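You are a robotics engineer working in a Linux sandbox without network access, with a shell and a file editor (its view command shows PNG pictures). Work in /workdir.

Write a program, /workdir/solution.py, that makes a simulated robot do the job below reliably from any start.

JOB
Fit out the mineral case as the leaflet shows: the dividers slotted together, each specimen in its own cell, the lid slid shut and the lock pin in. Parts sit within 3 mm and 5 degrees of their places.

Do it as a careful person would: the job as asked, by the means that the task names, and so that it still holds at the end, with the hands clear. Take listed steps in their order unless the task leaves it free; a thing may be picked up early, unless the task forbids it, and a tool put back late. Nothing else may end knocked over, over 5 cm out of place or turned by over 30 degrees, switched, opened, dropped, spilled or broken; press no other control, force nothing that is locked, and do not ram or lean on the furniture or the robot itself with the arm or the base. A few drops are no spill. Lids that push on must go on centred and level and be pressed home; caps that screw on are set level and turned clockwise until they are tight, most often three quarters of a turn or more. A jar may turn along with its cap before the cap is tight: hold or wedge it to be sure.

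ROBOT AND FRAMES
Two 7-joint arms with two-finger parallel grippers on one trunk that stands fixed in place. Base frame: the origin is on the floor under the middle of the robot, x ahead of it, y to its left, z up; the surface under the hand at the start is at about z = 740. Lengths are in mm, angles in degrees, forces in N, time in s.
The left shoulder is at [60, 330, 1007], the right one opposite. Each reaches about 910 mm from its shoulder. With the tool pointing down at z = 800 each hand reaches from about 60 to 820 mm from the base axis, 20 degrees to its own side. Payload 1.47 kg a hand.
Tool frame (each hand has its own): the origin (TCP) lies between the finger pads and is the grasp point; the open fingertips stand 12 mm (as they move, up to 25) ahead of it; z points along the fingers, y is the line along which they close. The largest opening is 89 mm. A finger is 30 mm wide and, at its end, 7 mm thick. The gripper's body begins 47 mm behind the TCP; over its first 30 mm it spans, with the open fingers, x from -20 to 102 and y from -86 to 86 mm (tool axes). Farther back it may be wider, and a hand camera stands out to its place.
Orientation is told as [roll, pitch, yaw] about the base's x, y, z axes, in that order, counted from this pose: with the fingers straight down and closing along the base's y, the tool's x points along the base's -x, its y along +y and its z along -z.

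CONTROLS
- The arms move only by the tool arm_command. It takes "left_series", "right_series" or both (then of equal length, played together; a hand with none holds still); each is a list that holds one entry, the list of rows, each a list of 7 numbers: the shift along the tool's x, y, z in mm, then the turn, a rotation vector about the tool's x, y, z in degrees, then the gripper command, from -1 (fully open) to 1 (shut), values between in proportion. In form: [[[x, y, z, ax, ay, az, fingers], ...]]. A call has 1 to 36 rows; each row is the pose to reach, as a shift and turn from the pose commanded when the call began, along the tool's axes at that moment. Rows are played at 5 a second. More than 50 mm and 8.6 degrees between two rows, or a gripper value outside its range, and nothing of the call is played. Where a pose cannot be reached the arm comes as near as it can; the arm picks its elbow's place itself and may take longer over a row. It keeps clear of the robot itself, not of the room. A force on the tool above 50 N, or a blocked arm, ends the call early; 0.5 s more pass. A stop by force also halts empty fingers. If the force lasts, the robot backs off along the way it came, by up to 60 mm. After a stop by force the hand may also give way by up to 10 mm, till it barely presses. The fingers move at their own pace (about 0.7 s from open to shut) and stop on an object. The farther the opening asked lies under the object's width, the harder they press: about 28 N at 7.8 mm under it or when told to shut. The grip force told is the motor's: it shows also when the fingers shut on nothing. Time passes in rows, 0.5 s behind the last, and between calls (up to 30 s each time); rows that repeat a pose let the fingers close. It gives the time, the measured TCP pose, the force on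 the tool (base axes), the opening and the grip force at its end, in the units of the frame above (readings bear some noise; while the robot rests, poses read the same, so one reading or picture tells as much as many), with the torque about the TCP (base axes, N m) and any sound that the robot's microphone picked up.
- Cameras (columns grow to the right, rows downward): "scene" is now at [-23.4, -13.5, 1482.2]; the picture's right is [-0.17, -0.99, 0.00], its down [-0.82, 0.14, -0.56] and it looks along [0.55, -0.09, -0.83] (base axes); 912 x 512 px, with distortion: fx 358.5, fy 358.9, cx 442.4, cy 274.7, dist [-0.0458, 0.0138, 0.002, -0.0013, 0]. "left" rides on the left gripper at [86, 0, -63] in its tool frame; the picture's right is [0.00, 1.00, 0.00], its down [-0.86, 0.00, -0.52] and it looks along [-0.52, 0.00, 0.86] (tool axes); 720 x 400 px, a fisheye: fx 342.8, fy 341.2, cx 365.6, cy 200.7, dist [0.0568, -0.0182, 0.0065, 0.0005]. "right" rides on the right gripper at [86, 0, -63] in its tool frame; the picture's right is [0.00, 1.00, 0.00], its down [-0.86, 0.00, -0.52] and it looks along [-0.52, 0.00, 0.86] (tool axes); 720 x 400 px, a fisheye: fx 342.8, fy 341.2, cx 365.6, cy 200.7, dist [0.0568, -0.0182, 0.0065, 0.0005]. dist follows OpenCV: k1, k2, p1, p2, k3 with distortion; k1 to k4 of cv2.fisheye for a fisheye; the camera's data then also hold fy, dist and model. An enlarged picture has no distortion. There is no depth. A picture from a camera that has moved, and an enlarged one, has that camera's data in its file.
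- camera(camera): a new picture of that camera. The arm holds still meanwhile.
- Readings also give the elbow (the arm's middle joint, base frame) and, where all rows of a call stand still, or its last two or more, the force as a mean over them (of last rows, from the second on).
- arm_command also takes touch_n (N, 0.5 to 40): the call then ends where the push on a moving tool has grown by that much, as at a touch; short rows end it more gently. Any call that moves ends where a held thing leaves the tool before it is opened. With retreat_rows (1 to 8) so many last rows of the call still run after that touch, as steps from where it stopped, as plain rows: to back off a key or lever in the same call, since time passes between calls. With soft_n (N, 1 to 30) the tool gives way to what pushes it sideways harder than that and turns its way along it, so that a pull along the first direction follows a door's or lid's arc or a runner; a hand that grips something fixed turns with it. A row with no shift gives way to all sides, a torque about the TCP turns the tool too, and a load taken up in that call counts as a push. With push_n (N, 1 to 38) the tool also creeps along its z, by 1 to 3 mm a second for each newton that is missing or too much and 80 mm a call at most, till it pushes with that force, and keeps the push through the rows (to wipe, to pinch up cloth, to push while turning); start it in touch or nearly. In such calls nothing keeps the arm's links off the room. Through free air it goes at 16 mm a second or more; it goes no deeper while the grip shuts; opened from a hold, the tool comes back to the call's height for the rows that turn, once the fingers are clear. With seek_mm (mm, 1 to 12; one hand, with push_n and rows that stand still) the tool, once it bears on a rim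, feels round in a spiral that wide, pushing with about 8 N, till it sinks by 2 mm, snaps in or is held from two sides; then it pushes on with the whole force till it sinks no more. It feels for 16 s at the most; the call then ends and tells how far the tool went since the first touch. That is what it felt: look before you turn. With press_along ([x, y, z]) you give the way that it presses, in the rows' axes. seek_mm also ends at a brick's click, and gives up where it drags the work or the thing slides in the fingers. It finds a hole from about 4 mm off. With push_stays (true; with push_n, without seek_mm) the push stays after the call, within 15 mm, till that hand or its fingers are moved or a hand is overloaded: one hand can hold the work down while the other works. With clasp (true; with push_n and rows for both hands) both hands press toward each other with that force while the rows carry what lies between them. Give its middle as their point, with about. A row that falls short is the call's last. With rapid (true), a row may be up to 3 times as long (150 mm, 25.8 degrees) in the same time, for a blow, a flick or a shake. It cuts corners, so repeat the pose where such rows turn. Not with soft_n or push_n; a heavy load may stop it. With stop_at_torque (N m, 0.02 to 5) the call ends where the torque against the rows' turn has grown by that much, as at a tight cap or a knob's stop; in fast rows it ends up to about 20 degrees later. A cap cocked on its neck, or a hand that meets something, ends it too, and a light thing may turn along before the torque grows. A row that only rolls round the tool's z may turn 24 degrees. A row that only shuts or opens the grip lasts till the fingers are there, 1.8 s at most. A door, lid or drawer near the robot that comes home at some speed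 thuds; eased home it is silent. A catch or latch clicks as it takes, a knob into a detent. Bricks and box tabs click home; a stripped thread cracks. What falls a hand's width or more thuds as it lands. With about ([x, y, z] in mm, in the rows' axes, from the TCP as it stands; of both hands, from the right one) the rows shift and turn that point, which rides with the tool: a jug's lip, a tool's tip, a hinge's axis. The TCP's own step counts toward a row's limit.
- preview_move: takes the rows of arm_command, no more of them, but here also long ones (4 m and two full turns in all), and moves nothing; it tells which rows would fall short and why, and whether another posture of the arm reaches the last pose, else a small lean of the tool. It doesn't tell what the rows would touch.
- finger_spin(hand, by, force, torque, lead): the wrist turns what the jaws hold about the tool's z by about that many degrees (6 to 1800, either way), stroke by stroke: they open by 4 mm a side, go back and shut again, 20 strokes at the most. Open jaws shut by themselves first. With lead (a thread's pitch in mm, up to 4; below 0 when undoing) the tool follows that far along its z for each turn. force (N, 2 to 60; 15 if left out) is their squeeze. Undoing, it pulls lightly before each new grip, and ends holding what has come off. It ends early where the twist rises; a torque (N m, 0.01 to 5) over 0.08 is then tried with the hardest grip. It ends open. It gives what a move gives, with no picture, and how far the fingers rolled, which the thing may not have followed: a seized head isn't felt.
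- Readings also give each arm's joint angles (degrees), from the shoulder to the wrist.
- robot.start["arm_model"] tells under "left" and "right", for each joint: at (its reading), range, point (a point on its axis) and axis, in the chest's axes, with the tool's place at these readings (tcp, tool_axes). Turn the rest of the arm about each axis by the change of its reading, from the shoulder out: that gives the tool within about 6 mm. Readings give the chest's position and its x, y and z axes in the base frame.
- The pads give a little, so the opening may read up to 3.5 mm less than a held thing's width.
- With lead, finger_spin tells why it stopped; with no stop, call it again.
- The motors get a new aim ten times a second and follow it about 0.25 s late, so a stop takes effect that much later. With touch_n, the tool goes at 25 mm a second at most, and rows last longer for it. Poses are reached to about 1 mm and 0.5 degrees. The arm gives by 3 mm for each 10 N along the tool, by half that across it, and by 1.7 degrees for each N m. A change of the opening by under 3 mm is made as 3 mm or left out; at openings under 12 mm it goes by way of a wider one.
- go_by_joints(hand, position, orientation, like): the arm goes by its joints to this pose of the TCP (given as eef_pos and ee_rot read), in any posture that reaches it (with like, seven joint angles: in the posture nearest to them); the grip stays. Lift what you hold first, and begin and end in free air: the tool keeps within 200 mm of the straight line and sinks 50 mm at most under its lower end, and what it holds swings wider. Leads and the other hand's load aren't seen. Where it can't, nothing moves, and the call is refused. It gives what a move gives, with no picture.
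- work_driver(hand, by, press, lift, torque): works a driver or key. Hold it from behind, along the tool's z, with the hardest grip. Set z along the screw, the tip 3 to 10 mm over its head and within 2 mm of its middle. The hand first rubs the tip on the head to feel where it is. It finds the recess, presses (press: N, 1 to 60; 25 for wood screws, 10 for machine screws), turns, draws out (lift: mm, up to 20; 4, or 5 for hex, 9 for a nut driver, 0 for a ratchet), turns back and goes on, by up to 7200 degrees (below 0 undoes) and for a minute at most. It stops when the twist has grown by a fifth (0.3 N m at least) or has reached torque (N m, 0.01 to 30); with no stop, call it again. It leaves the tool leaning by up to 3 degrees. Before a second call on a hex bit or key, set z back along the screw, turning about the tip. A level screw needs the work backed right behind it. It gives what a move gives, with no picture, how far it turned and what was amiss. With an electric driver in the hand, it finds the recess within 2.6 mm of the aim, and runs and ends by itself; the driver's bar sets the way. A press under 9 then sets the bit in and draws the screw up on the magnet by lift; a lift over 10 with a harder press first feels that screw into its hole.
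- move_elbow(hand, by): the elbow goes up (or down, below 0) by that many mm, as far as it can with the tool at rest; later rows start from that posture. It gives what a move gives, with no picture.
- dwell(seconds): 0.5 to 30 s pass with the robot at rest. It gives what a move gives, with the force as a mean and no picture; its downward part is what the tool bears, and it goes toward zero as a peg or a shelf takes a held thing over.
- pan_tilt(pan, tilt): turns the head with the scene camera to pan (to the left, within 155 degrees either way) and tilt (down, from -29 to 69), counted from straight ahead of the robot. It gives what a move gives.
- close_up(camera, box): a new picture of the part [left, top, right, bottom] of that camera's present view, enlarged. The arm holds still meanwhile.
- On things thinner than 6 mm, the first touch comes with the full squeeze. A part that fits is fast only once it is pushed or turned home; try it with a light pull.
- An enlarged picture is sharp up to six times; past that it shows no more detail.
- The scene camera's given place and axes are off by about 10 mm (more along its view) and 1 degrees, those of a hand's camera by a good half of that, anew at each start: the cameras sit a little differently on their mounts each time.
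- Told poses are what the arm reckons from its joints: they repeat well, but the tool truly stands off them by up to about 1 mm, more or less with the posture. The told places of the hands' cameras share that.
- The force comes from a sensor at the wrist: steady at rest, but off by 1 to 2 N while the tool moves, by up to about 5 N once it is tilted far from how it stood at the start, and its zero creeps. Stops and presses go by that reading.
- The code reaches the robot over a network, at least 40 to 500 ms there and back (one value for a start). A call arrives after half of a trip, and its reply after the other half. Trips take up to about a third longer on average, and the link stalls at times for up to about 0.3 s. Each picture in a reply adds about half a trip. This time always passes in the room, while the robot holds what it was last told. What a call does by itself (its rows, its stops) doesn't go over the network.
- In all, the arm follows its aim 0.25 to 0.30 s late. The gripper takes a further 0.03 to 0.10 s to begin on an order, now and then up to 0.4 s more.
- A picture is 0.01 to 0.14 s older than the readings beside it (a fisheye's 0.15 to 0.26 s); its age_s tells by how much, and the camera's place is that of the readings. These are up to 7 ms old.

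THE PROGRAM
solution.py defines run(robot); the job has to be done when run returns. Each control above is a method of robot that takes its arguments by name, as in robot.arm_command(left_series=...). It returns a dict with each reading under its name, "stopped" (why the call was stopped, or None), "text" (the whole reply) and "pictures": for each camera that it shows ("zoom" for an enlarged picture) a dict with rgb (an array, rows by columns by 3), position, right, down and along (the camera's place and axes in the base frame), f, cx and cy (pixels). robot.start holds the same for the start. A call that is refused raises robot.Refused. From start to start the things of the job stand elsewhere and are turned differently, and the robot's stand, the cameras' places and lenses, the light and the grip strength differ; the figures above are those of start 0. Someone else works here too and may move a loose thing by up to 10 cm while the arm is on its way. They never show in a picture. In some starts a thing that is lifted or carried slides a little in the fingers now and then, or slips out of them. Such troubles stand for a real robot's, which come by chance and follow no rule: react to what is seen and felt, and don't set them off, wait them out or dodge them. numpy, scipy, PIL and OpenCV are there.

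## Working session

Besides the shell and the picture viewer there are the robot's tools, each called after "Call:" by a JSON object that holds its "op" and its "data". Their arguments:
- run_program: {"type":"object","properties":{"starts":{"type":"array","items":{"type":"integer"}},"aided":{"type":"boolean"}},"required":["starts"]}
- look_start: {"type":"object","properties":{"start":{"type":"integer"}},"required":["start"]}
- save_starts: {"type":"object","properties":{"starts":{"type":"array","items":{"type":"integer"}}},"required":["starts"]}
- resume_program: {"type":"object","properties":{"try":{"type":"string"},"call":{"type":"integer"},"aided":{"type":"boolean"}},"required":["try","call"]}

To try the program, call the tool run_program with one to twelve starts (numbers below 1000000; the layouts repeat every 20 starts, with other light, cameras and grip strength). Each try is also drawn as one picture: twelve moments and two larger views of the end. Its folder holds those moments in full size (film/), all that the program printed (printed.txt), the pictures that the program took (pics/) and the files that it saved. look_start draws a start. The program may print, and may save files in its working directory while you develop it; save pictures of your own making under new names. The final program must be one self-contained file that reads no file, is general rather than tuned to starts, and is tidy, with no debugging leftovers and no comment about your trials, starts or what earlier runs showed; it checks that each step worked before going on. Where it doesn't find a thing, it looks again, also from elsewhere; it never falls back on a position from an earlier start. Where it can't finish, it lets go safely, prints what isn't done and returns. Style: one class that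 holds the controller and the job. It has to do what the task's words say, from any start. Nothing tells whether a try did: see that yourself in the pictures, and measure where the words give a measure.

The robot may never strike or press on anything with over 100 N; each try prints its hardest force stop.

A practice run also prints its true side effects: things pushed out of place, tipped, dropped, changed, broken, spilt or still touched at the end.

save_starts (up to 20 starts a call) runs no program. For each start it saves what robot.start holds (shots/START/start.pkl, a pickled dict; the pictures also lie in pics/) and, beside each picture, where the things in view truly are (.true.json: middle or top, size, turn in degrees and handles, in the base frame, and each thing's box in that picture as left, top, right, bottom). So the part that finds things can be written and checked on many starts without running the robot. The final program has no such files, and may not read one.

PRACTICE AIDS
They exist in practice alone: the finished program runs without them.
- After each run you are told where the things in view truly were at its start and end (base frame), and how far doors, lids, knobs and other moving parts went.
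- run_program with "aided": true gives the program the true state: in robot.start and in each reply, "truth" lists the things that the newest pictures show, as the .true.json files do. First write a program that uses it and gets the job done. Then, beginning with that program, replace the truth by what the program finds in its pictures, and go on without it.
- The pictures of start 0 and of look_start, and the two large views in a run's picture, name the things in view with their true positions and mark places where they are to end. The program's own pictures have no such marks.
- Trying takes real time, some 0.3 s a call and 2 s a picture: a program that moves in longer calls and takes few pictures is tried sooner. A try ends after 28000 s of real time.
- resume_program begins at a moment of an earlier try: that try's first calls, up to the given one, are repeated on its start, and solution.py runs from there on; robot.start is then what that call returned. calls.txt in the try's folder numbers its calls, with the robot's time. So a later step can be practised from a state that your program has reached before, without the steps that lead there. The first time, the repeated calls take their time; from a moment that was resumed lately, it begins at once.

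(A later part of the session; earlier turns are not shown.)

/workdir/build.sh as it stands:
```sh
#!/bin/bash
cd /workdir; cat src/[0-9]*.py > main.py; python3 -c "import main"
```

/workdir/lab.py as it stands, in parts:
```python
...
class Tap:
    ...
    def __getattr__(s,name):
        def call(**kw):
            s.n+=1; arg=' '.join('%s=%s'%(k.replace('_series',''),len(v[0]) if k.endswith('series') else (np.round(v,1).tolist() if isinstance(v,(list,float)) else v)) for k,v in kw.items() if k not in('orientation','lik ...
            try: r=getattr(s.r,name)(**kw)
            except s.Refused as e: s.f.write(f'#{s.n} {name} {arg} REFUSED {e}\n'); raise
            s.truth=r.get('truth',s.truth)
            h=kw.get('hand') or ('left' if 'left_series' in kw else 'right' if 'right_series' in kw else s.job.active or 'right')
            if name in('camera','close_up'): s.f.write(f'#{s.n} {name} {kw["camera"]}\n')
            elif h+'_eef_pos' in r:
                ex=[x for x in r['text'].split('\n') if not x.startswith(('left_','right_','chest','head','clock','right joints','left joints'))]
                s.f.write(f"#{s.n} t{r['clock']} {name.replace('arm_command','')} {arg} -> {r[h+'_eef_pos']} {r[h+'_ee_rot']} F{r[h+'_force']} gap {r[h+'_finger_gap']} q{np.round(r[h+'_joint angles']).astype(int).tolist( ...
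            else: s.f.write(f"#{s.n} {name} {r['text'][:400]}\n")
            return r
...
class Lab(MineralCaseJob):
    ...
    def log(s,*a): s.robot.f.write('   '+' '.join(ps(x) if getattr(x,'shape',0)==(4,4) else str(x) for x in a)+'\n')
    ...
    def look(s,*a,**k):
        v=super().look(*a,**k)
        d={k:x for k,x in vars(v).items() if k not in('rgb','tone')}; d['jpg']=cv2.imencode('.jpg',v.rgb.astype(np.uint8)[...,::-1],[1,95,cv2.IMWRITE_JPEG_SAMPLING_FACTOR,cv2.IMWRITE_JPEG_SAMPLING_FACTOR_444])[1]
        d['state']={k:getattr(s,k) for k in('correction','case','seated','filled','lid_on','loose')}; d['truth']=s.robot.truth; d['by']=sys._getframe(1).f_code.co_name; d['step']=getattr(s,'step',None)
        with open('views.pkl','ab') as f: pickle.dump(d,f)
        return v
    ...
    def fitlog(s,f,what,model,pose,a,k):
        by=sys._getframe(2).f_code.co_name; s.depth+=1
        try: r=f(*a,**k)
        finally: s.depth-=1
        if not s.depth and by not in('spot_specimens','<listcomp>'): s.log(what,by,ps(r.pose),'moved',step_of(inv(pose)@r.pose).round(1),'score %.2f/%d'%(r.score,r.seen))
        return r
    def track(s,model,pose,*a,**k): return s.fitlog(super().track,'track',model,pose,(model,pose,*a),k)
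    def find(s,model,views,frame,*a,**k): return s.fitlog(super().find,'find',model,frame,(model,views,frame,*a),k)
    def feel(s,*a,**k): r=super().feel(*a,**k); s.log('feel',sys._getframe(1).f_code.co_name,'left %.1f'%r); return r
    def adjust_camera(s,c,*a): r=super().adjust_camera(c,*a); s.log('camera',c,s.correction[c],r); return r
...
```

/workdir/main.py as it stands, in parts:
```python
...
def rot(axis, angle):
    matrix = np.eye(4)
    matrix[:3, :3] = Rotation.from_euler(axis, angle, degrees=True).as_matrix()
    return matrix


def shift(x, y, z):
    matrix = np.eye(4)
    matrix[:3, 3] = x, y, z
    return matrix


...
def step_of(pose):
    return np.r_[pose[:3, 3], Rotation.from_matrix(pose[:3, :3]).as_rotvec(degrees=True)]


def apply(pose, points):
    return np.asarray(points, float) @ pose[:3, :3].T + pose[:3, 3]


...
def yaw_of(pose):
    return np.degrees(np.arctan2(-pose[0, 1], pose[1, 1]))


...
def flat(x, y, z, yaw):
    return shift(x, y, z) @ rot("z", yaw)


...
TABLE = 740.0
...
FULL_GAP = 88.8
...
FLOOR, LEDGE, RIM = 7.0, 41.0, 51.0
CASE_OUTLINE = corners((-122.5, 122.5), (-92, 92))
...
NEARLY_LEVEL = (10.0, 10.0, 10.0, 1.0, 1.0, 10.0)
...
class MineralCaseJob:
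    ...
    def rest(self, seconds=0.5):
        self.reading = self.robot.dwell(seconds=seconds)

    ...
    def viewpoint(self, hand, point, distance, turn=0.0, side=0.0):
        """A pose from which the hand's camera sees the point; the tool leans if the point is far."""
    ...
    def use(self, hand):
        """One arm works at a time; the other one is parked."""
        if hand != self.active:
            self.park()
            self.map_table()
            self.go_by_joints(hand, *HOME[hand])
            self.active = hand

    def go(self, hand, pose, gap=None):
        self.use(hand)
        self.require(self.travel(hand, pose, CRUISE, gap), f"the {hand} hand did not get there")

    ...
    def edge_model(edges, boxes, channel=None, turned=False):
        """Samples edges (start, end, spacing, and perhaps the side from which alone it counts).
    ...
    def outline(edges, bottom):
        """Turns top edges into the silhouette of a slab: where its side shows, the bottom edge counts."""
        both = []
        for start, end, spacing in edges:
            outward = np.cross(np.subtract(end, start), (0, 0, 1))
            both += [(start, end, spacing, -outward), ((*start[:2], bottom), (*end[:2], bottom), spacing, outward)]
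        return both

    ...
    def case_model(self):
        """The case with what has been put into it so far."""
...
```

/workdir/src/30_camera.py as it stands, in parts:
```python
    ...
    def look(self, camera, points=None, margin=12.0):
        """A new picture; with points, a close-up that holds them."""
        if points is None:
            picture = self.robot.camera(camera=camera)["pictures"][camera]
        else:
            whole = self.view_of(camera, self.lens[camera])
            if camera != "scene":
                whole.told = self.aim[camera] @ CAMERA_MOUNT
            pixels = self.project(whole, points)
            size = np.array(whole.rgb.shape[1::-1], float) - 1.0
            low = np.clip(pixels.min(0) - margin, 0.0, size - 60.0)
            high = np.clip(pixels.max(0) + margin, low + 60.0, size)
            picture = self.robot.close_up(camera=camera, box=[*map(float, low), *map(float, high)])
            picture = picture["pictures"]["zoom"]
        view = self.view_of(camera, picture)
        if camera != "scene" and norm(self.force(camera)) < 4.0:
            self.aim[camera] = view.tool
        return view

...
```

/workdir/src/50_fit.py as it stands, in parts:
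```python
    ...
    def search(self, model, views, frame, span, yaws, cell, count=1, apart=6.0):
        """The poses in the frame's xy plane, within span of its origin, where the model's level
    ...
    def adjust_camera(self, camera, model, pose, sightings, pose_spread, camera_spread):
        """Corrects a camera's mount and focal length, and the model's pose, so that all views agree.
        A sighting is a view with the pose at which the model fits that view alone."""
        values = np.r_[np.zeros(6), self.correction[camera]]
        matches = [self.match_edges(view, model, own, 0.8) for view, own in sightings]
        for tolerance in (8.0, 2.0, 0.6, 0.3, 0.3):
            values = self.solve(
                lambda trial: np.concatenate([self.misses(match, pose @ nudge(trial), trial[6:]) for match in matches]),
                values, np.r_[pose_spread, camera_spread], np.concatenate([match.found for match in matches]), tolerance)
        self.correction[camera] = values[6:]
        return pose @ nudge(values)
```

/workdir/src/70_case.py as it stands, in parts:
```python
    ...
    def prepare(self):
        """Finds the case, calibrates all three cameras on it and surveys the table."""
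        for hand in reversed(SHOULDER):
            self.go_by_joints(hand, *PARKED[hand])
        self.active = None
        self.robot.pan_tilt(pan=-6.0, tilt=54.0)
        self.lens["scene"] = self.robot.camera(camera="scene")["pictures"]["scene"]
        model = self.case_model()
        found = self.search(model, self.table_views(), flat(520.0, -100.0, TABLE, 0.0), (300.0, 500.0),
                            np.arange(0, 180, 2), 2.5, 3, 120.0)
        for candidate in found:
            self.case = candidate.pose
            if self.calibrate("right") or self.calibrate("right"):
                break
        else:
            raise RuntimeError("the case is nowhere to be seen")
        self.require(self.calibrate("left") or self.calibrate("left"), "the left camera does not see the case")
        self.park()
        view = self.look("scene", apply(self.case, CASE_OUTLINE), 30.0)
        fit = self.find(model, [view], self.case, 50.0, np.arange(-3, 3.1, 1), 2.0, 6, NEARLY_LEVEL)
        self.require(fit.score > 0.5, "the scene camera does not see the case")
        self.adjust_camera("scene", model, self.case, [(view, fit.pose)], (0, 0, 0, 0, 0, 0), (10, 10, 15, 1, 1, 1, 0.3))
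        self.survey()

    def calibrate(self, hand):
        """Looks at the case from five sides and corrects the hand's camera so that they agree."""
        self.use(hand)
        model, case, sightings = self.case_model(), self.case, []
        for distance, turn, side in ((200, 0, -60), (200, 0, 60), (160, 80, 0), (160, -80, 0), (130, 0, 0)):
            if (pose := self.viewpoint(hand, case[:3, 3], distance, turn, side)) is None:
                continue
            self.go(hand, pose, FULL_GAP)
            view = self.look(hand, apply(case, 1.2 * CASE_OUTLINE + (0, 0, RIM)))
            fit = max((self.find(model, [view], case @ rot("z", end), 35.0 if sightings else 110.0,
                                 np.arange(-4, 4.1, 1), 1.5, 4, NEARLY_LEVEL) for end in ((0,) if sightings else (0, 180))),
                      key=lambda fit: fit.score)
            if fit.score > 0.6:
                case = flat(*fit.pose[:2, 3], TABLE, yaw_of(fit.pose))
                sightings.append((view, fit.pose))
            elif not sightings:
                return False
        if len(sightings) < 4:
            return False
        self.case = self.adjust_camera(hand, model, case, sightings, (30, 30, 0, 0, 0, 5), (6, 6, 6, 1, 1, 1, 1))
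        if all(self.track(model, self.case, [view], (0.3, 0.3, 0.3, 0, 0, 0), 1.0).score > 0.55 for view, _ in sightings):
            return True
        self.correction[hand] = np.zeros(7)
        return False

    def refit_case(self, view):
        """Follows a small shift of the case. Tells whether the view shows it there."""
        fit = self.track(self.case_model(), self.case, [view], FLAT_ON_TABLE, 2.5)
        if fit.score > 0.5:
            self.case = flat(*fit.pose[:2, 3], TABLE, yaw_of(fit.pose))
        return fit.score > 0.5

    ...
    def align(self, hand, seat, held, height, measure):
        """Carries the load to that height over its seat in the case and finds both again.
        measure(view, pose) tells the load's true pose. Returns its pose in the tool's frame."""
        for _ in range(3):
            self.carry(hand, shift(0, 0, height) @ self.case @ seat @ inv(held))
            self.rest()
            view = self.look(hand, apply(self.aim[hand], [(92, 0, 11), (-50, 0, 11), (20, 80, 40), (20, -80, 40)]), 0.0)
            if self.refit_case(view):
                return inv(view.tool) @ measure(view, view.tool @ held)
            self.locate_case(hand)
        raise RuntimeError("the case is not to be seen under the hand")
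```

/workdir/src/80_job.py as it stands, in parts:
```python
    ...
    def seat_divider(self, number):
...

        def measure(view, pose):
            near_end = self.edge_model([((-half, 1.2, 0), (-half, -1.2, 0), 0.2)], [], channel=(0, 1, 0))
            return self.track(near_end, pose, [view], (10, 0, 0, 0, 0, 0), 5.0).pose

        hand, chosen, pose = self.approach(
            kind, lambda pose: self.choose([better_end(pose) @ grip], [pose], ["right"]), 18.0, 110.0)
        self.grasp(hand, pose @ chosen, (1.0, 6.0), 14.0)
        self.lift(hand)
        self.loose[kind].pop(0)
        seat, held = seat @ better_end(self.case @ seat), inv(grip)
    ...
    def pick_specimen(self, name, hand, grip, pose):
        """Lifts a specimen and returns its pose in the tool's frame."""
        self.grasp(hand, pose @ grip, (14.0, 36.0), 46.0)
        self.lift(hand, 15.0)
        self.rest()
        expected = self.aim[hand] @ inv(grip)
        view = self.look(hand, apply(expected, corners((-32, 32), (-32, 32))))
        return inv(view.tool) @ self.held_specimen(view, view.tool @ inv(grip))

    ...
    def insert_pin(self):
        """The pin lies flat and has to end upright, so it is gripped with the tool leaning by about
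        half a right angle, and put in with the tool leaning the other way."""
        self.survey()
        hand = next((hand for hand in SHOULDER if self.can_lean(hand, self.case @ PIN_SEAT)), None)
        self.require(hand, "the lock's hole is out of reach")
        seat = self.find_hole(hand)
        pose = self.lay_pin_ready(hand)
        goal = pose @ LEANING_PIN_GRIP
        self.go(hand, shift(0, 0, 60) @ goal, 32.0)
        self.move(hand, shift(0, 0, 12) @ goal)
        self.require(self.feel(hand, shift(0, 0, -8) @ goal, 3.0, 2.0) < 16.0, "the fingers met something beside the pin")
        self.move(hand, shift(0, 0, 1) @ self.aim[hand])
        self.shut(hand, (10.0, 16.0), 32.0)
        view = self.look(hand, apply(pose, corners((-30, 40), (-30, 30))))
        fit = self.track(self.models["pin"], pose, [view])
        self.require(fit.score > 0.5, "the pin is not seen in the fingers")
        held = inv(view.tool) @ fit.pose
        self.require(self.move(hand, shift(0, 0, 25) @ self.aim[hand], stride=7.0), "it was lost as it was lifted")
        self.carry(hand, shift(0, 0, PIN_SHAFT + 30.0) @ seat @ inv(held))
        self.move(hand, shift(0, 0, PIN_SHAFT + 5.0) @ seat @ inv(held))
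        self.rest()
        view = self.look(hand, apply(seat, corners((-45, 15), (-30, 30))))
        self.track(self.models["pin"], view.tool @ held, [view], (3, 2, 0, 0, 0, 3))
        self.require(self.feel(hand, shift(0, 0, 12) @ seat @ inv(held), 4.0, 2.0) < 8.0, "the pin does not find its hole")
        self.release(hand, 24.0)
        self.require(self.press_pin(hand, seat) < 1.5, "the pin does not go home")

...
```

```bash
cd /workdir && python3 - <<'E'
import re
def sub(f,a,b):
    s=open(f).read(); assert s.count(a)==1,(f,a,s.count(a)); open(f,'w').write(s.replace(a,b))
sub('src/30_camera.py','''        """A new picture; with points, a close-up that holds them."""
        if points''','''        """A new picture; with points, a close-up that holds them. A hand first comes to rest."""
        if camera != "scene":
            self.rest()
        if points''')
sub('src/70_case.py','''            self.rest()
            view = self.look(hand, apply(self.aim''','''            view = self.look(hand, apply(self.aim''')
sub('src/80_job.py','''        self.rest()
        expected''','''        expected''')
sub('src/80_job.py','''        self.rest()
        view = self.look(hand, apply(seat''','''        view = self.look(hand, apply(seat''')
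s=open('src/70_case.py').read()
a=s.index('    def calibrate(self'); b=s.index('    def refit_case')
s=s[:a]+'''    def sight_case(self, view, poses, span, heights):
        """The case as a camera sees it whose place is not yet known exactly."""
        return max((self.find(self.case_model(), [view], pose @ shift(0, 0, height), span, np.arange(-4, 4.1, 1),
                              1.5, 4, NEARLY_LEVEL) for pose in poses for height in heights), key=lambda fit: fit.score)

    def calibrate(self, hand):
        """Looks at the case from five sides and corrects the hand's camera so that they agree."""
        self.use(hand)
        model, case, sightings = self.case_model(), self.case, []
        for distance, turn, side in ((200, 0, -60), (200, 0, 60), (160, 80, 0), (160, -80, 0), (130, 0, 0)):
            if (pose := self.viewpoint(hand, case[:3, 3], distance, turn, side)) is None:
                continue
            self.go(hand, pose, FULL_GAP)
            view = self.look(hand, apply(case, 1.2 * CASE_OUTLINE + (0, 0, RIM)))
            if sightings:
                fit = self.sight_case(view, [case], 30.0, (-1.5, 1.5))
            else:
                rough = self.search(model, [view], case, 110.0, np.arange(-4, 4.1, 2), 2.5)[0].pose
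                fit = self.sight_case(view, [rough, rough @ rot("z", 180.0)], 25.0, (-9, -4.5, 0, 4.5, 9))
            if fit.score > 0.6:
                case = flat(*fit.pose[:3, 3], yaw_of(fit.pose))
                sightings.append((view, fit))
            elif not sightings:
                return False
        if len(sightings) < 4:
            return False
        self.case = flat(*case[:2, 3], TABLE, yaw_of(case))
        for _ in range(2):
            self.case = self.adjust_camera(hand, model, self.case, sightings, (30, 30, 0, 0, 0, 5), (6, 6, 6, 1, 1, 1, 1))
            sightings = [(view, self.track(model, self.case, [view], (1, 1, 1, 0.3, 0.3, 0.3), 1.5)) for view, _ in sightings]
        if all(fit.score > 0.6 and norm(step_of(inv(self.case) @ fit.pose)) < 2.5 for _, fit in sightings):
            return True
        self.correction[hand] = np.zeros(7)
        return False

'''+s[b:]
s=s.replace('''        fit = self.find(model, [view], self.case, 50.0, np.arange(-3, 3.1, 1), 2.0, 6, NEARLY_LEVEL)
''','''        fit = self.sight_case(view, [self.case], 50.0, (-20, -10, 0, 10, 20))
''').replace('[(view, fit.pose)], (0, 0','[(view, fit)], (0, 0')
open('src/70_case.py','w').write(s)
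sub('src/50_fit.py','''        A sighting is a view with the pose at which the model fits that view alone."""''','''        A sighting is a view with the model's fit to that view alone."""''')
sub('src/50_fit.py','model, own, 0.8) for view, own in','model, fit.pose, 0.8) for view, fit in')
sub('src/80_job.py','''        def measure(view, pose):
            near_end = self.edge_model([((-half, 1.2, 0), (-half, -1.2, 0), 0.2)], [], channel=(0, 1, 0))
            return self.track(near_end, pose, [view], (10, 0, 0, 0, 0, 0), 5.0).pose
''','''        def measure(view, pose):
            sides = [((1 - half, -2, 20), (49 - half, -2, 20), 1.0), ((49 - half, 2, 20), (1 - half, 2, 20), 1.0)]
            end = [((-half, 1.2, 20), (-half, -1.2, 20), 0.1)]
            for edges, spread, reach in ((sides, (0, 5, 0, 0, 0, 0), 5.0), (sides, (0, 5, 0, 0, 5, 0), 1.5),
                                         (end, (10, 0, 0, 0, 0, 0), 5.0)):
                model = self.edge_model(self.outline(edges, 0.0), [], channel=(0, 1, 0))
                pose = self.track(model, pose, [view], spread, reach, (grip[0, 3], 0.0, 14.0)).pose
            return pose
''')
sub('lab.py',"'<listcomp>')","'<listcomp>','<genexpr>')")
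sub('lab.py',"    def feel(s","    def sight_case(s,*a): r=super().sight_case(*a); s.log('sight',r.pose,'%.2f'%r.score); return r\n    def feel(s")
sub('lab.py',"by not in('spot_specimens','<listcomp>','<genexpr>')","by not in('spot_specimens','<genexpr>') and not (by=='<listcomp>' and s.step[0]!='prepare' or by=='<listcomp>' and model is s.models['specimen'])")
sub('lab.py',"if name in('camera','close_up'): s.f.write(f'#{s.n} {name} {kw[\"camera\"]}\\n')","if name=='dwell': pass\n            elif name in('camera','close_up'): s.f.write(f'#{s.n} {name} {kw[\"camera\"]}\\n')")
E
./build.sh; cat solution.py
cat > lg <<'E'
#!/bin/bash
# lg RUN [from-pattern] [n]: compact log
f=$(ls -d /workdir/runs/$1*|head -1)/log.txt
sed -E 's/ q\[[^]]*\]//; s/stopped in row ([0-9]+) \((left|right) hand\): /r\1 /; s/the force on the tool changed by/dF/' $f | awk -v p="${2:-=====}" '$0~p{f=1} f' | head -${3:-60} | cut -c1-${W:-190}
E
chmod +x lg
```

```text
import sys; sys.path.insert(0,'/workdir')
from lab import Lab
def run(robot): Lab(robot).run()
```

Call:
{"op": "run_program", "data": {"starts": [8,3], "aided": true}}

```text
start 8: the program ran to its end; ended at 1047 s after 668 calls; force stops 0; side effects: none; picture: runs/019_start8/film.png
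truly, at the start (base frame, mm): mineral case middle [536.0, -159.0, 765.0], turned -87.0 degrees; short divider middle [390.0, -427.0, 757.0], turned -103.0 degrees; short divider middle [419.0, -434.0, 757.0], turned -103.0 degrees; short divider middle [448.0, -441.0, 757.0], turned -103.0 degrees; long divider middle [477.0, -447.0, 757.0], turned -103.0 degrees; long divider middle [507.0, -454.0, 757.0], turned -103.0 degrees; pyrite specimen middle [427.0, 339.0, 755.0], turned 51.0 degrees; malachite specimen middle [670.0, 235.0, 755.0], turned -96.0 degrees; quartz specimen middle [656.0, 312.0, 755.0], turned 118.0 degrees; garnet specimen middle [696.0, -135.0, 753.0], turned -154.0 degrees; lapis specimen middle [389.0, -33.0, 754.0], turned 174.0 degrees; calcite specimen middle [675.0, 22.0, 753.0], turned -66.0 degrees; obsidian specimen middle [560.0, 83.0, 755.0], turned -103.0 degrees; sulphur specimen middle [393.0, 231.0, 755.0], turned -100.0 degrees; amethyst specimen middle [469.0, 130.0, 755.0], turned -30.0 degrees; galena specimen middle [491.0, 215.0, 754.0], turned -135.0 degrees
truly, at the end (base frame, mm): mineral case middle [536.0, -158.0, 765.0], turned -88.0 degrees; short divider middle [538.0, -209.0, 757.0], turned 2.0 degrees; short divider middle [536.0, -155.0, 757.0], turned 2.0 degrees; short divider middle [534.0, -100.0, 757.0], turned 2.0 degrees; long divider middle [508.0, -156.0, 757.0], turned 92.0 degrees; long divider middle [563.0, -154.0, 757.0], turned 92.0 degrees; pyrite specimen middle [586.0, -73.0, 762.0], turned -88.0 degrees; malachite specimen middle [589.0, -126.0, 762.0], turned -88.0 degrees; quartz specimen middle [591.0, -180.0, 762.0], turned -88.0 degrees; garnet specimen middle [592.0, -234.0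, 760.0], turned -88.0 degrees; lapis specimen middle [533.0, -74.0, 761.0], turned -89.0 degrees; calcite specimen middle [535.0, -128.0, 760.0], turned -88.0 degrees; obsidian specimen middle [537.0, -182.0, 762.0], turned -88.0 degrees; sulphur specimen middle [539.0, -236.0, 762.0], turned -89.0 degrees; amethyst specimen middle [480.0, -75.0, 762.0], turned -88.0 degrees; galena specimen middle [480.0, -131.0, 761.0], turned -88.0 degrees
place_specimen('pyrite',): it does not go into its cell.
place_specimen('pyrite',): it does not go into its cell.
It could not be put back: it was lost on the way.
place_specimen('lapis',): it does not go into its cell.
place_specimen('calcite',): it was lost on the way.
place_specimen('galena',): it was lost on the way.
The case is fitted out and locked.

start 3: the program ran to its end; ended at 1041 s after 603 calls; force stops 0; side effects: none; picture: runs/019_start3/film.png
truly, at the start (base frame, mm): mineral case middle [434.0, -239.0, 765.0], turned -85.0 degrees; short divider middle [286.0, -504.0, 757.0], turned -94.0 degrees; short divider middle [315.0, -506.0, 757.0], turned -94.0 degrees; short divider middle [345.0, -508.0, 757.0], turned -94.0 degrees; long divider middle [375.0, -510.0, 757.0], turned -94.0 degrees; long divider middle [405.0, -512.0, 757.0], turned -94.0 degrees; pyrite specimen middle [467.0, 301.0, 755.0], turned -165.0 degrees; malachite specimen middle [263.0, 127.0, 755.0], turned 16.0 degrees; quartz specimen middle [550.0, 30.0, 755.0], turned -98.0 degrees; garnet specimen middle [586.0, -355.0, 753.0], turned -75.0 degrees; lapis specimen middle [270.0, -162.0, 754.0], turned 93.0 degrees; calcite specimen middle [440.0, 2.0, 753.0], turned -67.0 degrees; obsidian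 specimen middle [357.0, 105.0, 755.0], turned -49.0 degrees; sulphur specimen middle [334.0, -50.0, 755.0], turned -81.0 degrees; amethyst specimen middle [264.0, 43.0, 755.0], turned -28.0 degrees; galena specimen middle [538.0, 211.0, 754.0], turned 28.0 degrees
truly, at the end (base frame, mm): mineral case middle [435.0, -238.0, 765.0], turned -86.0 degrees; short divider middle [439.0, -289.0, 757.0], turned 4.0 degrees; short divider middle [431.0, -181.0, 757.0], turned 4.0 degrees; short divider middle [435.0, -234.0, 757.0], turned 4.0 degrees; long divider middle [408.0, -237.0, 757.0], turned 94.0 degrees; long divider middle [462.0, -233.0, 757.0], turned 94.0 degrees; pyrite specimen middle [483.0, -151.0, 762.0], turned -87.0 degrees; malachite specimen middle [487.0, -204.0, 762.0], turned -86.0 degrees; quartz specimen middle [594.0, 55.0, 755.0], turned -100.0 degrees; garnet specimen middle [586.0, -355.0, 753.0], turned -75.0 degrees; lapis specimen middle [270.0, -162.0, 754.0], turned 93.0 degrees; calcite specimen middle [440.0, 2.0, 753.0], turned -67.0 degrees; obsidian specimen middle [357.0, 105.0, 755.0], turned -49.0 degrees; sulphur specimen middle [334.0, -50.0, 755.0], turned -81.0 degrees; amethyst specimen middle [264.0, 43.0, 755.0], turned -28.0 degrees; galena specimen middle [538.0, 211.0, 754.0], turned 28.0 degrees
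place_specimen('quartz',): the fingers missed it.
place_specimen('quartz',): it is nowhere to be seen within reach.
place_specimen('quartz',): it is nowhere to be seen within reach.
place_specimen('quartz',): it is nowhere to be seen within reach.
place_specimen('quartz',): it is nowhere to be seen within reach.
Not done: quartz, garnet, lapis, calcite, obsidian, sulphur, amethyst, galena, rhodonite, amazonite, the lid, the pin
```

View /workdir/runs/019_start8/film.png

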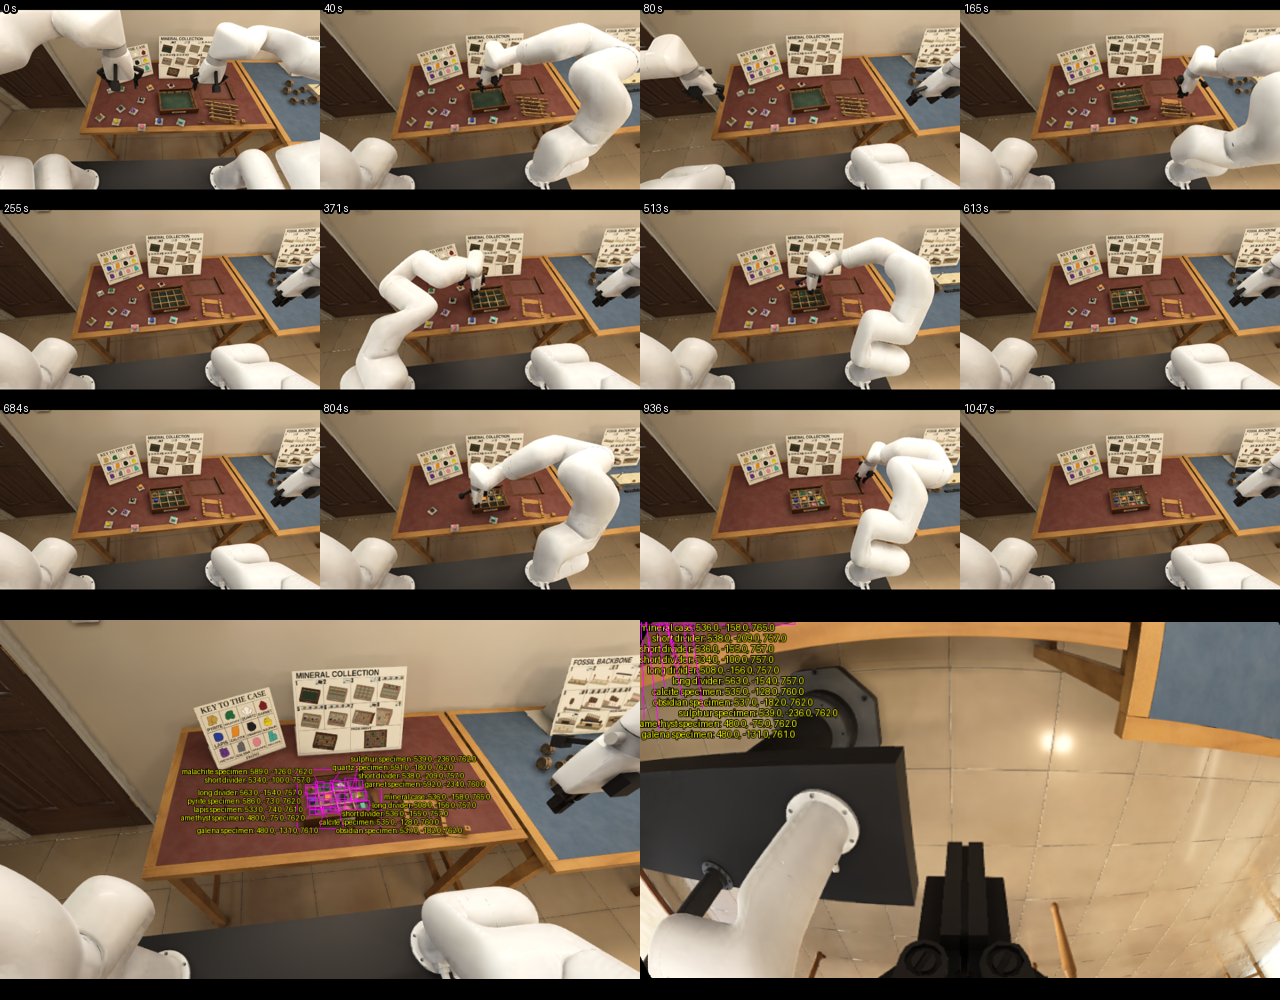

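```bash
cd /workdir && W=170 ./lg 019_start8 prepare 2000 | grep -v '^#' | sed -n '1,125p'
```

```text
   ===== prepare () after call 0 real 0
   sight (541.7 -156.7 742.7 | yaw -87.91 tilt 0.9) 0.85
   sight (542.8 -156.5 741.9 | yaw -88.01 tilt 0.9) 0.93
   sight (538.9 -164.0 742.9 | yaw -87.95 tilt 0.7) 0.80
   sight (535.2 -152.4 742.8 | yaw -87.93 tilt 0.8) 0.89
   sight (541.1 -156.4 742.6 | yaw -87.99 tilt 1.0) 0.93
   camera right [ 0.88  0.96  4.64 -0.72 -0.11 -0.73  0.11] (536.0 -158.5 740.0 | yaw -87.36 tilt 0.0)
   track calibrate (535.9 -158.4 739.9 | yaw -87.35 tilt 0.1) moved [-0.1 -0.1 -0.1  0.  -0.   0. ] score 0.85/552
   track calibrate (535.8 -158.5 739.8 | yaw -87.42 tilt 0.1) moved [ 0.  -0.2 -0.2  0.1  0.1 -0.1] score 0.89/502
   track calibrate (536.0 -158.7 740.2 | yaw -87.37 tilt 0.2) moved [ 0.2  0.   0.2  0.1  0.1 -0. ] score 0.80/555
   track calibrate (536.0 -158.5 740.1 | yaw -87.36 tilt 0.1) moved [ 0.   0.   0.1  0.  -0.1  0. ] score 0.88/516
   track calibrate (535.9 -158.5 740.0 | yaw -87.41 tilt 0.1) moved [-0.  -0.1 -0.   0.1  0.1 -0.1] score 0.93/524
   camera right [ 0.9   0.95  4.64 -0.72 -0.12 -0.72  0.11] (536.0 -158.5 740.0 | yaw -87.37 tilt 0.0)
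   track calibrate (535.9 -158.4 739.9 | yaw -87.37 tilt 0.1) moved [-0.1 -0.1 -0.1  0.  -0.   0. ] score 0.85/552
   track calibrate (535.8 -158.5 739.8 | yaw -87.44 tilt 0.1) moved [ 0.  -0.1 -0.2  0.1  0.1 -0.1] score 0.89/502
   track calibrate (536.0 -158.7 740.2 | yaw -87.39 tilt 0.2) moved [ 0.3  0.   0.2  0.1  0.1 -0. ] score 0.80/555
   track calibrate (536.0 -158.5 740.1 | yaw -87.38 tilt 0.1) moved [ 0.   0.   0.1  0.  -0.1 -0. ] score 0.88/516
   track calibrate (535.9 -158.5 740.0 | yaw -87.43 tilt 0.1) moved [-0.  -0.1 -0.   0.1  0.1 -0.1] score 0.93/524
   sight (539.7 -150.3 738.1 | yaw -87.48 tilt 0.4) 0.91
   sight (539.3 -150.1 739.1 | yaw -87.58 tilt 0.3) 0.87
   sight (544.8 -159.8 738.8 | yaw -87.56 tilt 0.4) 0.88
   sight (528.9 -154.4 738.9 | yaw -87.57 tilt 0.3) 0.91
   sight (539.1 -150.9 738.8 | yaw -87.56 tilt 0.4) 0.85
   camera left [ 6.28 -2.31 -3.17  0.07  0.32  0.14  0.09] (536.4 -158.6 740.0 | yaw -87.52 tilt 0.0)
   track calibrate (536.4 -158.4 740.2 | yaw -87.50 tilt 0.1) moved [-0.1  0.1  0.2  0.1 -0.1  0. ] score 0.91/566
   track calibrate (536.4 -158.4 740.0 | yaw -87.53 tilt 0.1) moved [-0.2  0.  -0.   0.  -0.1 -0. ] score 0.87/566
   track calibrate (536.3 -158.6 740.0 | yaw -87.51 tilt 0.1) moved [ 0.  -0.  -0.  -0.1 -0.1  0. ] score 0.88/561
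   track calibrate (536.4 -158.6 740.1 | yaw -87.52 tilt 0.1) moved [ 0.   0.1  0.1  0.  -0.1  0. ] score 0.90/502
   track calibrate (536.4 -158.8 740.0 | yaw -87.51 tilt 0.1) moved [ 0.3  0.   0.   0.1 -0.   0. ] score 0.84/545
   camera left [ 6.28 -2.31 -3.17  0.07  0.32  0.14  0.1 ] (536.4 -158.6 740.0 | yaw -87.53 tilt 0.0)
   track calibrate (536.5 -158.4 740.2 | yaw -87.50 tilt 0.1) moved [-0.1  0.1  0.2  0.1 -0.1  0. ] score 0.91/566
   track calibrate (536.4 -158.4 740.0 | yaw -87.53 tilt 0.1) moved [-0.2  0.  -0.   0.  -0.1 -0. ] score 0.87/566
   track calibrate (536.3 -158.6 739.9 | yaw -87.51 tilt 0.1) moved [ 0.  -0.  -0.1 -0.1 -0.1  0. ] score 0.88/561
   track calibrate (536.4 -158.6 740.1 | yaw -87.53 tilt 0.1) moved [ 0.   0.1  0.1  0.  -0.1  0. ] score 0.90/502
   track calibrate (536.4 -158.8 740.0 | yaw -87.51 tilt 0.1) moved [ 0.3  0.   0.   0.1 -0.   0. ] score 0.84/545
   sight (542.4 -156.6 755.7 | yaw -87.00 tilt 0.3) 0.89
   camera scene [-4.13 10.   10.41 -0.21  0.4   0.34 -0.08] (536.4 -158.6 740.0 | yaw -87.53 tilt 0.0)
   find survey (536.4 -158.6 740.0 | yaw -87.51 tilt 0.0) moved [0. 0. 0. 0. 0. 0.] score 0.88/1252
   SURVEY (536.4 -158.6 740.0 | yaw -87.53 tilt 0.0) {'pin': [[376.0, -296.0]], 'long': [[507.0, -454.0]], 'short': [[448.0, -440.0]], 'lid': [[645.0, -455.0]], 'lapis': 
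   ===== seat_divider (0,) after call 56 real 109
   find inspect (506.5 -454.2 747.8 | yaw 77.34 tilt 0.0) moved [-0.3  0.4  0.8  0.   0.   0.8] score 1.00/158
   feel grasp left 0.0
   track refit_case (536.3 -158.6 740.2 | yaw -87.34 tilt 0.0) moved [ 0.  -0.1  0.2  0.   0.   0.2] score 0.90/275
   track measure (562.2 -160.3 798.2 | yaw -87.70 tilt 0.1) moved [ 0.  1.  0.  0.  0. -0.] score 1.00/96
   track measure (562.2 -160.5 798.6 | yaw -87.70 tilt 0.9) moved [ 0.2  0.   0.5 -0.  -0.8 -0. ] score 1.00/96
   track measure (562.2 -161.7 798.6 | yaw -87.70 tilt 0.9) moved [ 1.2  0.  -0.  -0.  -0.   0. ] score 1.00/24
   feel seat_divider left 5.0
   feel seat_divider left 8.8
   ===== seat_divider (1,) after call 73 real 148
   find inspect (476.5 -447.5 747.3 | yaw 77.21 tilt 0.0) moved [ 0.4  0.6  0.3  0.   0.  -0.8] score 1.00/158
   feel grasp left 0.0
   track refit_case (536.3 -158.1 740.5 | yaw -87.40 tilt 0.0) moved [-0.5  0.   0.5  0.   0.  -0.1] score 0.89/277
   track measure (509.1 -161.1 799.1 | yaw -87.60 tilt 0.2) moved [ 0.   0.9  0.  -0.  -0.   0. ] score 1.00/96
   track measure (509.1 -161.1 799.2 | yaw -87.60 tilt 0.4) moved [ 0.1  0.   0.1 -0.  -0.2  0. ] score 1.00/96
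   track measure (509.1 -161.5 799.2 | yaw -87.60 tilt 0.4) moved [ 0.3  0.   0.  -0.   0.  -0. ] score 1.00/24
   feel seat_divider left 4.6
   ===== seat_divider (2,) after call 87 real 180
   find inspect (446.8 -440.5 747.7 | yaw 77.23 tilt 0.0) moved [-0.4  1.6  0.7  0.   0.   0.7] score 1.00/124
   feel grasp left 0.0
   track refit_case (536.2 -158.5 740.1 | yaw -87.37 tilt 0.0) moved [ 0.4 -0.1  0.1  0.   0.   0. ] score 0.89/264
   track measure (528.2 -100.2 800.2 | yaw -177.45 tilt 0.4) moved [-0.  1.  0. -0. -0. -0.] score 1.00/96
   track measure (528.1 -100.2 800.3 | yaw -177.45 tilt 0.5) moved [ 0.1 -0.   0.1  0.  -0.5 -0. ] score 1.00/96
   track measure (528.4 -100.2 800.3 | yaw -177.45 tilt 0.5) moved [-0.3  0.   0.   0.  -0.  -0. ] score 1.00/24
   feel seat_divider left 5.3
   feel seat_divider left 8.4
   ===== seat_divider (3,) after call 102 real 213
   find inspect (417.5 -433.7 747.6 | yaw 77.14 tilt 0.0) moved [0.5 1.2 0.6 0.  0.  0.6] score 1.00/124
   feel grasp left 0.0
   track refit_case (536.0 -158.5 740.1 | yaw -87.33 tilt 0.0) moved [-0.  -0.2  0.1  0.   0.   0. ] score 0.83/328
   track measure (529.0 -154.4 798.5 | yaw -177.61 tilt 0.2) moved [ 0.  1.  0.  0. -0.  0.] score 1.00/96
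   track measure (529.0 -154.4 798.5 | yaw -177.61 tilt 0.5) moved [ 0.1  0.   0.   0.  -0.2  0. ] score 1.00/96
   track measure (527.3 -154.5 798.5 | yaw -177.61 tilt 0.5) moved [ 1.7 -0.   0.   0.  -0.   0. ] score 1.00/24
   feel seat_divider left 28.7
   track refit_case (536.2 -158.7 740.3 | yaw -87.30 tilt 0.0) moved [0.2 0.2 0.3 0.  0.  0. ] score 0.96/283
   track measure (531.0 -155.6 799.3 | yaw -177.18 tilt 0.3) moved [-0.   0.4  0.  -0.   0.  -0. ] score 0.58/96
   track measure (535.0 -154.9 797.9 | yaw -177.18 tilt 15.6) moved [-4.1 -0.5 -1.4  0.  15.9 -0. ] score 1.00/96
   track measure (536.3 -154.9 798.3 | yaw -177.18 tilt 15.6) moved [-1.3  0.   0.   0.   0.  -0. ] score 1.00/24
   feel seat_divider left 4.5
   ===== seat_divider (4,) after call 121 real 255
   find inspect (387.9 -427.3 747.5 | yaw 77.17 tilt 0.0) moved [-0.7  2.   0.5  0.   0.  -0.8] score 1.00/124
   feel grasp left 0.0
   track refit_case (534.6 -158.9 740.1 | yaw -87.19 tilt 0.0) moved [ 0.1 -1.6  0.1  0.   0.   0.1] score 0.98/322
   track measure (532.4 -208.9 798.5 | yaw -177.37 tilt 0.3) moved [-0.  1. -0. -0. -0.  0.] score 1.00/96
   track measure (532.1 -208.9 798.6 | yaw -177.37 tilt 1.3) moved [ 0.3  0.   0.1  0.  -1.   0. ] score 1.00/96
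   track measure (530.2 -209.0 798.6 | yaw -177.37 tilt 1.3) moved [ 2. -0.  0.  0.  0.  0.] score 1.00/24
   feel seat_divider left 28.2
   track refit_case (534.6 -158.7 740.2 | yaw -87.20 tilt 0.0) moved [-0.2  0.   0.2  0.   0.  -0. ] score 0.95/323
   track measure (532.0 -208.8 799.6 | yaw -176.99 tilt 0.5) moved [ 0.   0.2  0.   0.  -0.   0. ] score 0.58/96
   track measure (535.9 -208.2 798.2 | yaw -176.99 tilt 15.1) moved [-3.9 -0.4 -1.3  0.  15.3  0. ] score 1.00/96
   track measure (537.1 -208.1 798.5 | yaw -176.99 tilt 15.1) moved [-1.2  0.   0.  -0.  -0.  -0. ] score 1.00/24
   feel seat_divider left 4.0
   ===== place_specimen ('pyrite',) after call 140 real 299
   find inspect (427.2 339.1 742.0 | yaw 50.61 tilt 0.0) moved [-4.6  0.7  2.   0.   0.   0.3] score 1.00/130
   feel grasp left 0.0
   track held_specimen (427.2 339.1 756.7 | yaw 50.31 tilt 0.3) moved [ 0.3 -0.   0.   0.  -0.  -0.5] score 0.63/59
   find held_specimen (425.4 341.0 756.3 | yaw 50.29 tilt 0.3) moved [ 0.6  2.6 -0.4  0.  -0.  -0.5] score 1.00/58
   track refit_case (534.1 -158.4 741.0 | yaw -87.52 tilt 0.0) moved [-0.3 -0.5  1.   0.   0.  -0.3] score 0.90/226
   track held_specimen (584.5 -69.7 802.9 | yaw -87.39 tilt 0.0) moved [-2.4  1.   3.4  0.  -0.  -0.1] score 0.97/58
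   feel place_specimen left 0.0
   feel place_specimen left 0.0
   feel place_specimen left 7.3
   track refit_case (534.3 -158.6 740.6 | yaw -87.46 tilt 0.0) moved [0.2 0.2 0.6 0.  0.  0.1] score 0.89/218
   track held_specimen (584.4 -70.0 802.0 | yaw -87.85 tilt 0.0) moved [-1.8  0.8  2.8 -0.   0.  -0. ] score 0.93/58
   feel place_specimen left 3.8
   feel place_specimen left 13.5
   track refit_case (534.2 -158.6 740.8 | yaw -87.49 tilt 0.0) moved [-0.  -0.   0.8  0.   0.  -0. ] score 0.92/211
   track held_specimen (584.4 -69.9 800.9 | yaw -87.38 tilt 0.1) moved [-1.3  0.5  2.  -0.   0.  -0.1] score 0.92/61
   feel place_specimen left 5.5
   feel place_specimen left 15.5
   feel set_down left 0.0
   feel set_down left 3.3
   find survey (534.0 -158.9 740.0 | yaw -87.55 tilt 0.0) moved [ 0.3 -0.3  0.   0.   0.  -0.1] score 0.88/1734
   SURVEY (534.2 -158.6 740.0 | yaw -87.49 tilt 0.0) {'pin': [[376.0, -296.0]], 'lid': [[645.0, -455.0]], 'lapis': [[393.0, -33.0]], 'amethyst': [[471.0, 131.0]], 'amazon
   find inspect (423.2 341.1 742.3 | yaw 49.92 tilt 0.0) moved [-2.2  0.8  2.3  0.   0.   0.2] score 1.00/130
   feel grasp left 0.0
   track held_specimen (421.1 341.3 757.1 | yaw 49.86 tilt 0.4) moved [ 0.6  2.6 -0.1  0.   0.  -0.1] score 1.00/58
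   track refit_case (534.3 -158.7 740.6 | yaw -87.47 tilt 0.0) moved [0.1 0.1 0.6 0.  0.  0. ] score 0.88/210
   track held_specimen (585.3 -69.4 799.8 | yaw -87.83 tilt 0.2) moved [-2.5  1.1  3.7  0.  -0.  -0.2] score 0.96/57
   feel place_specimen left 0.0
   feel place_specimen left 8.7
   track refit_case (534.2 -158.8 740.5 | yaw -87.50 tilt 0.0) moved [ 0.1 -0.1  0.5  0.   0.  -0. ] score 0.89/228
   track held_specimen (584.6 -71.0 802.2 | yaw -87.36 tilt 0.4) moved [-1.3  0.5  2.   0.   0.  -0. ] score 0.95/56
   feel place_specimen left 2.4
   feel place_specimen left 12.0
   track refit_case (534.3 -158.6 740.7 | yaw -87.52 tilt 0.0) moved [-0.1  0.2  0.7  0.   0.  -0. ] score 0.91/215
```

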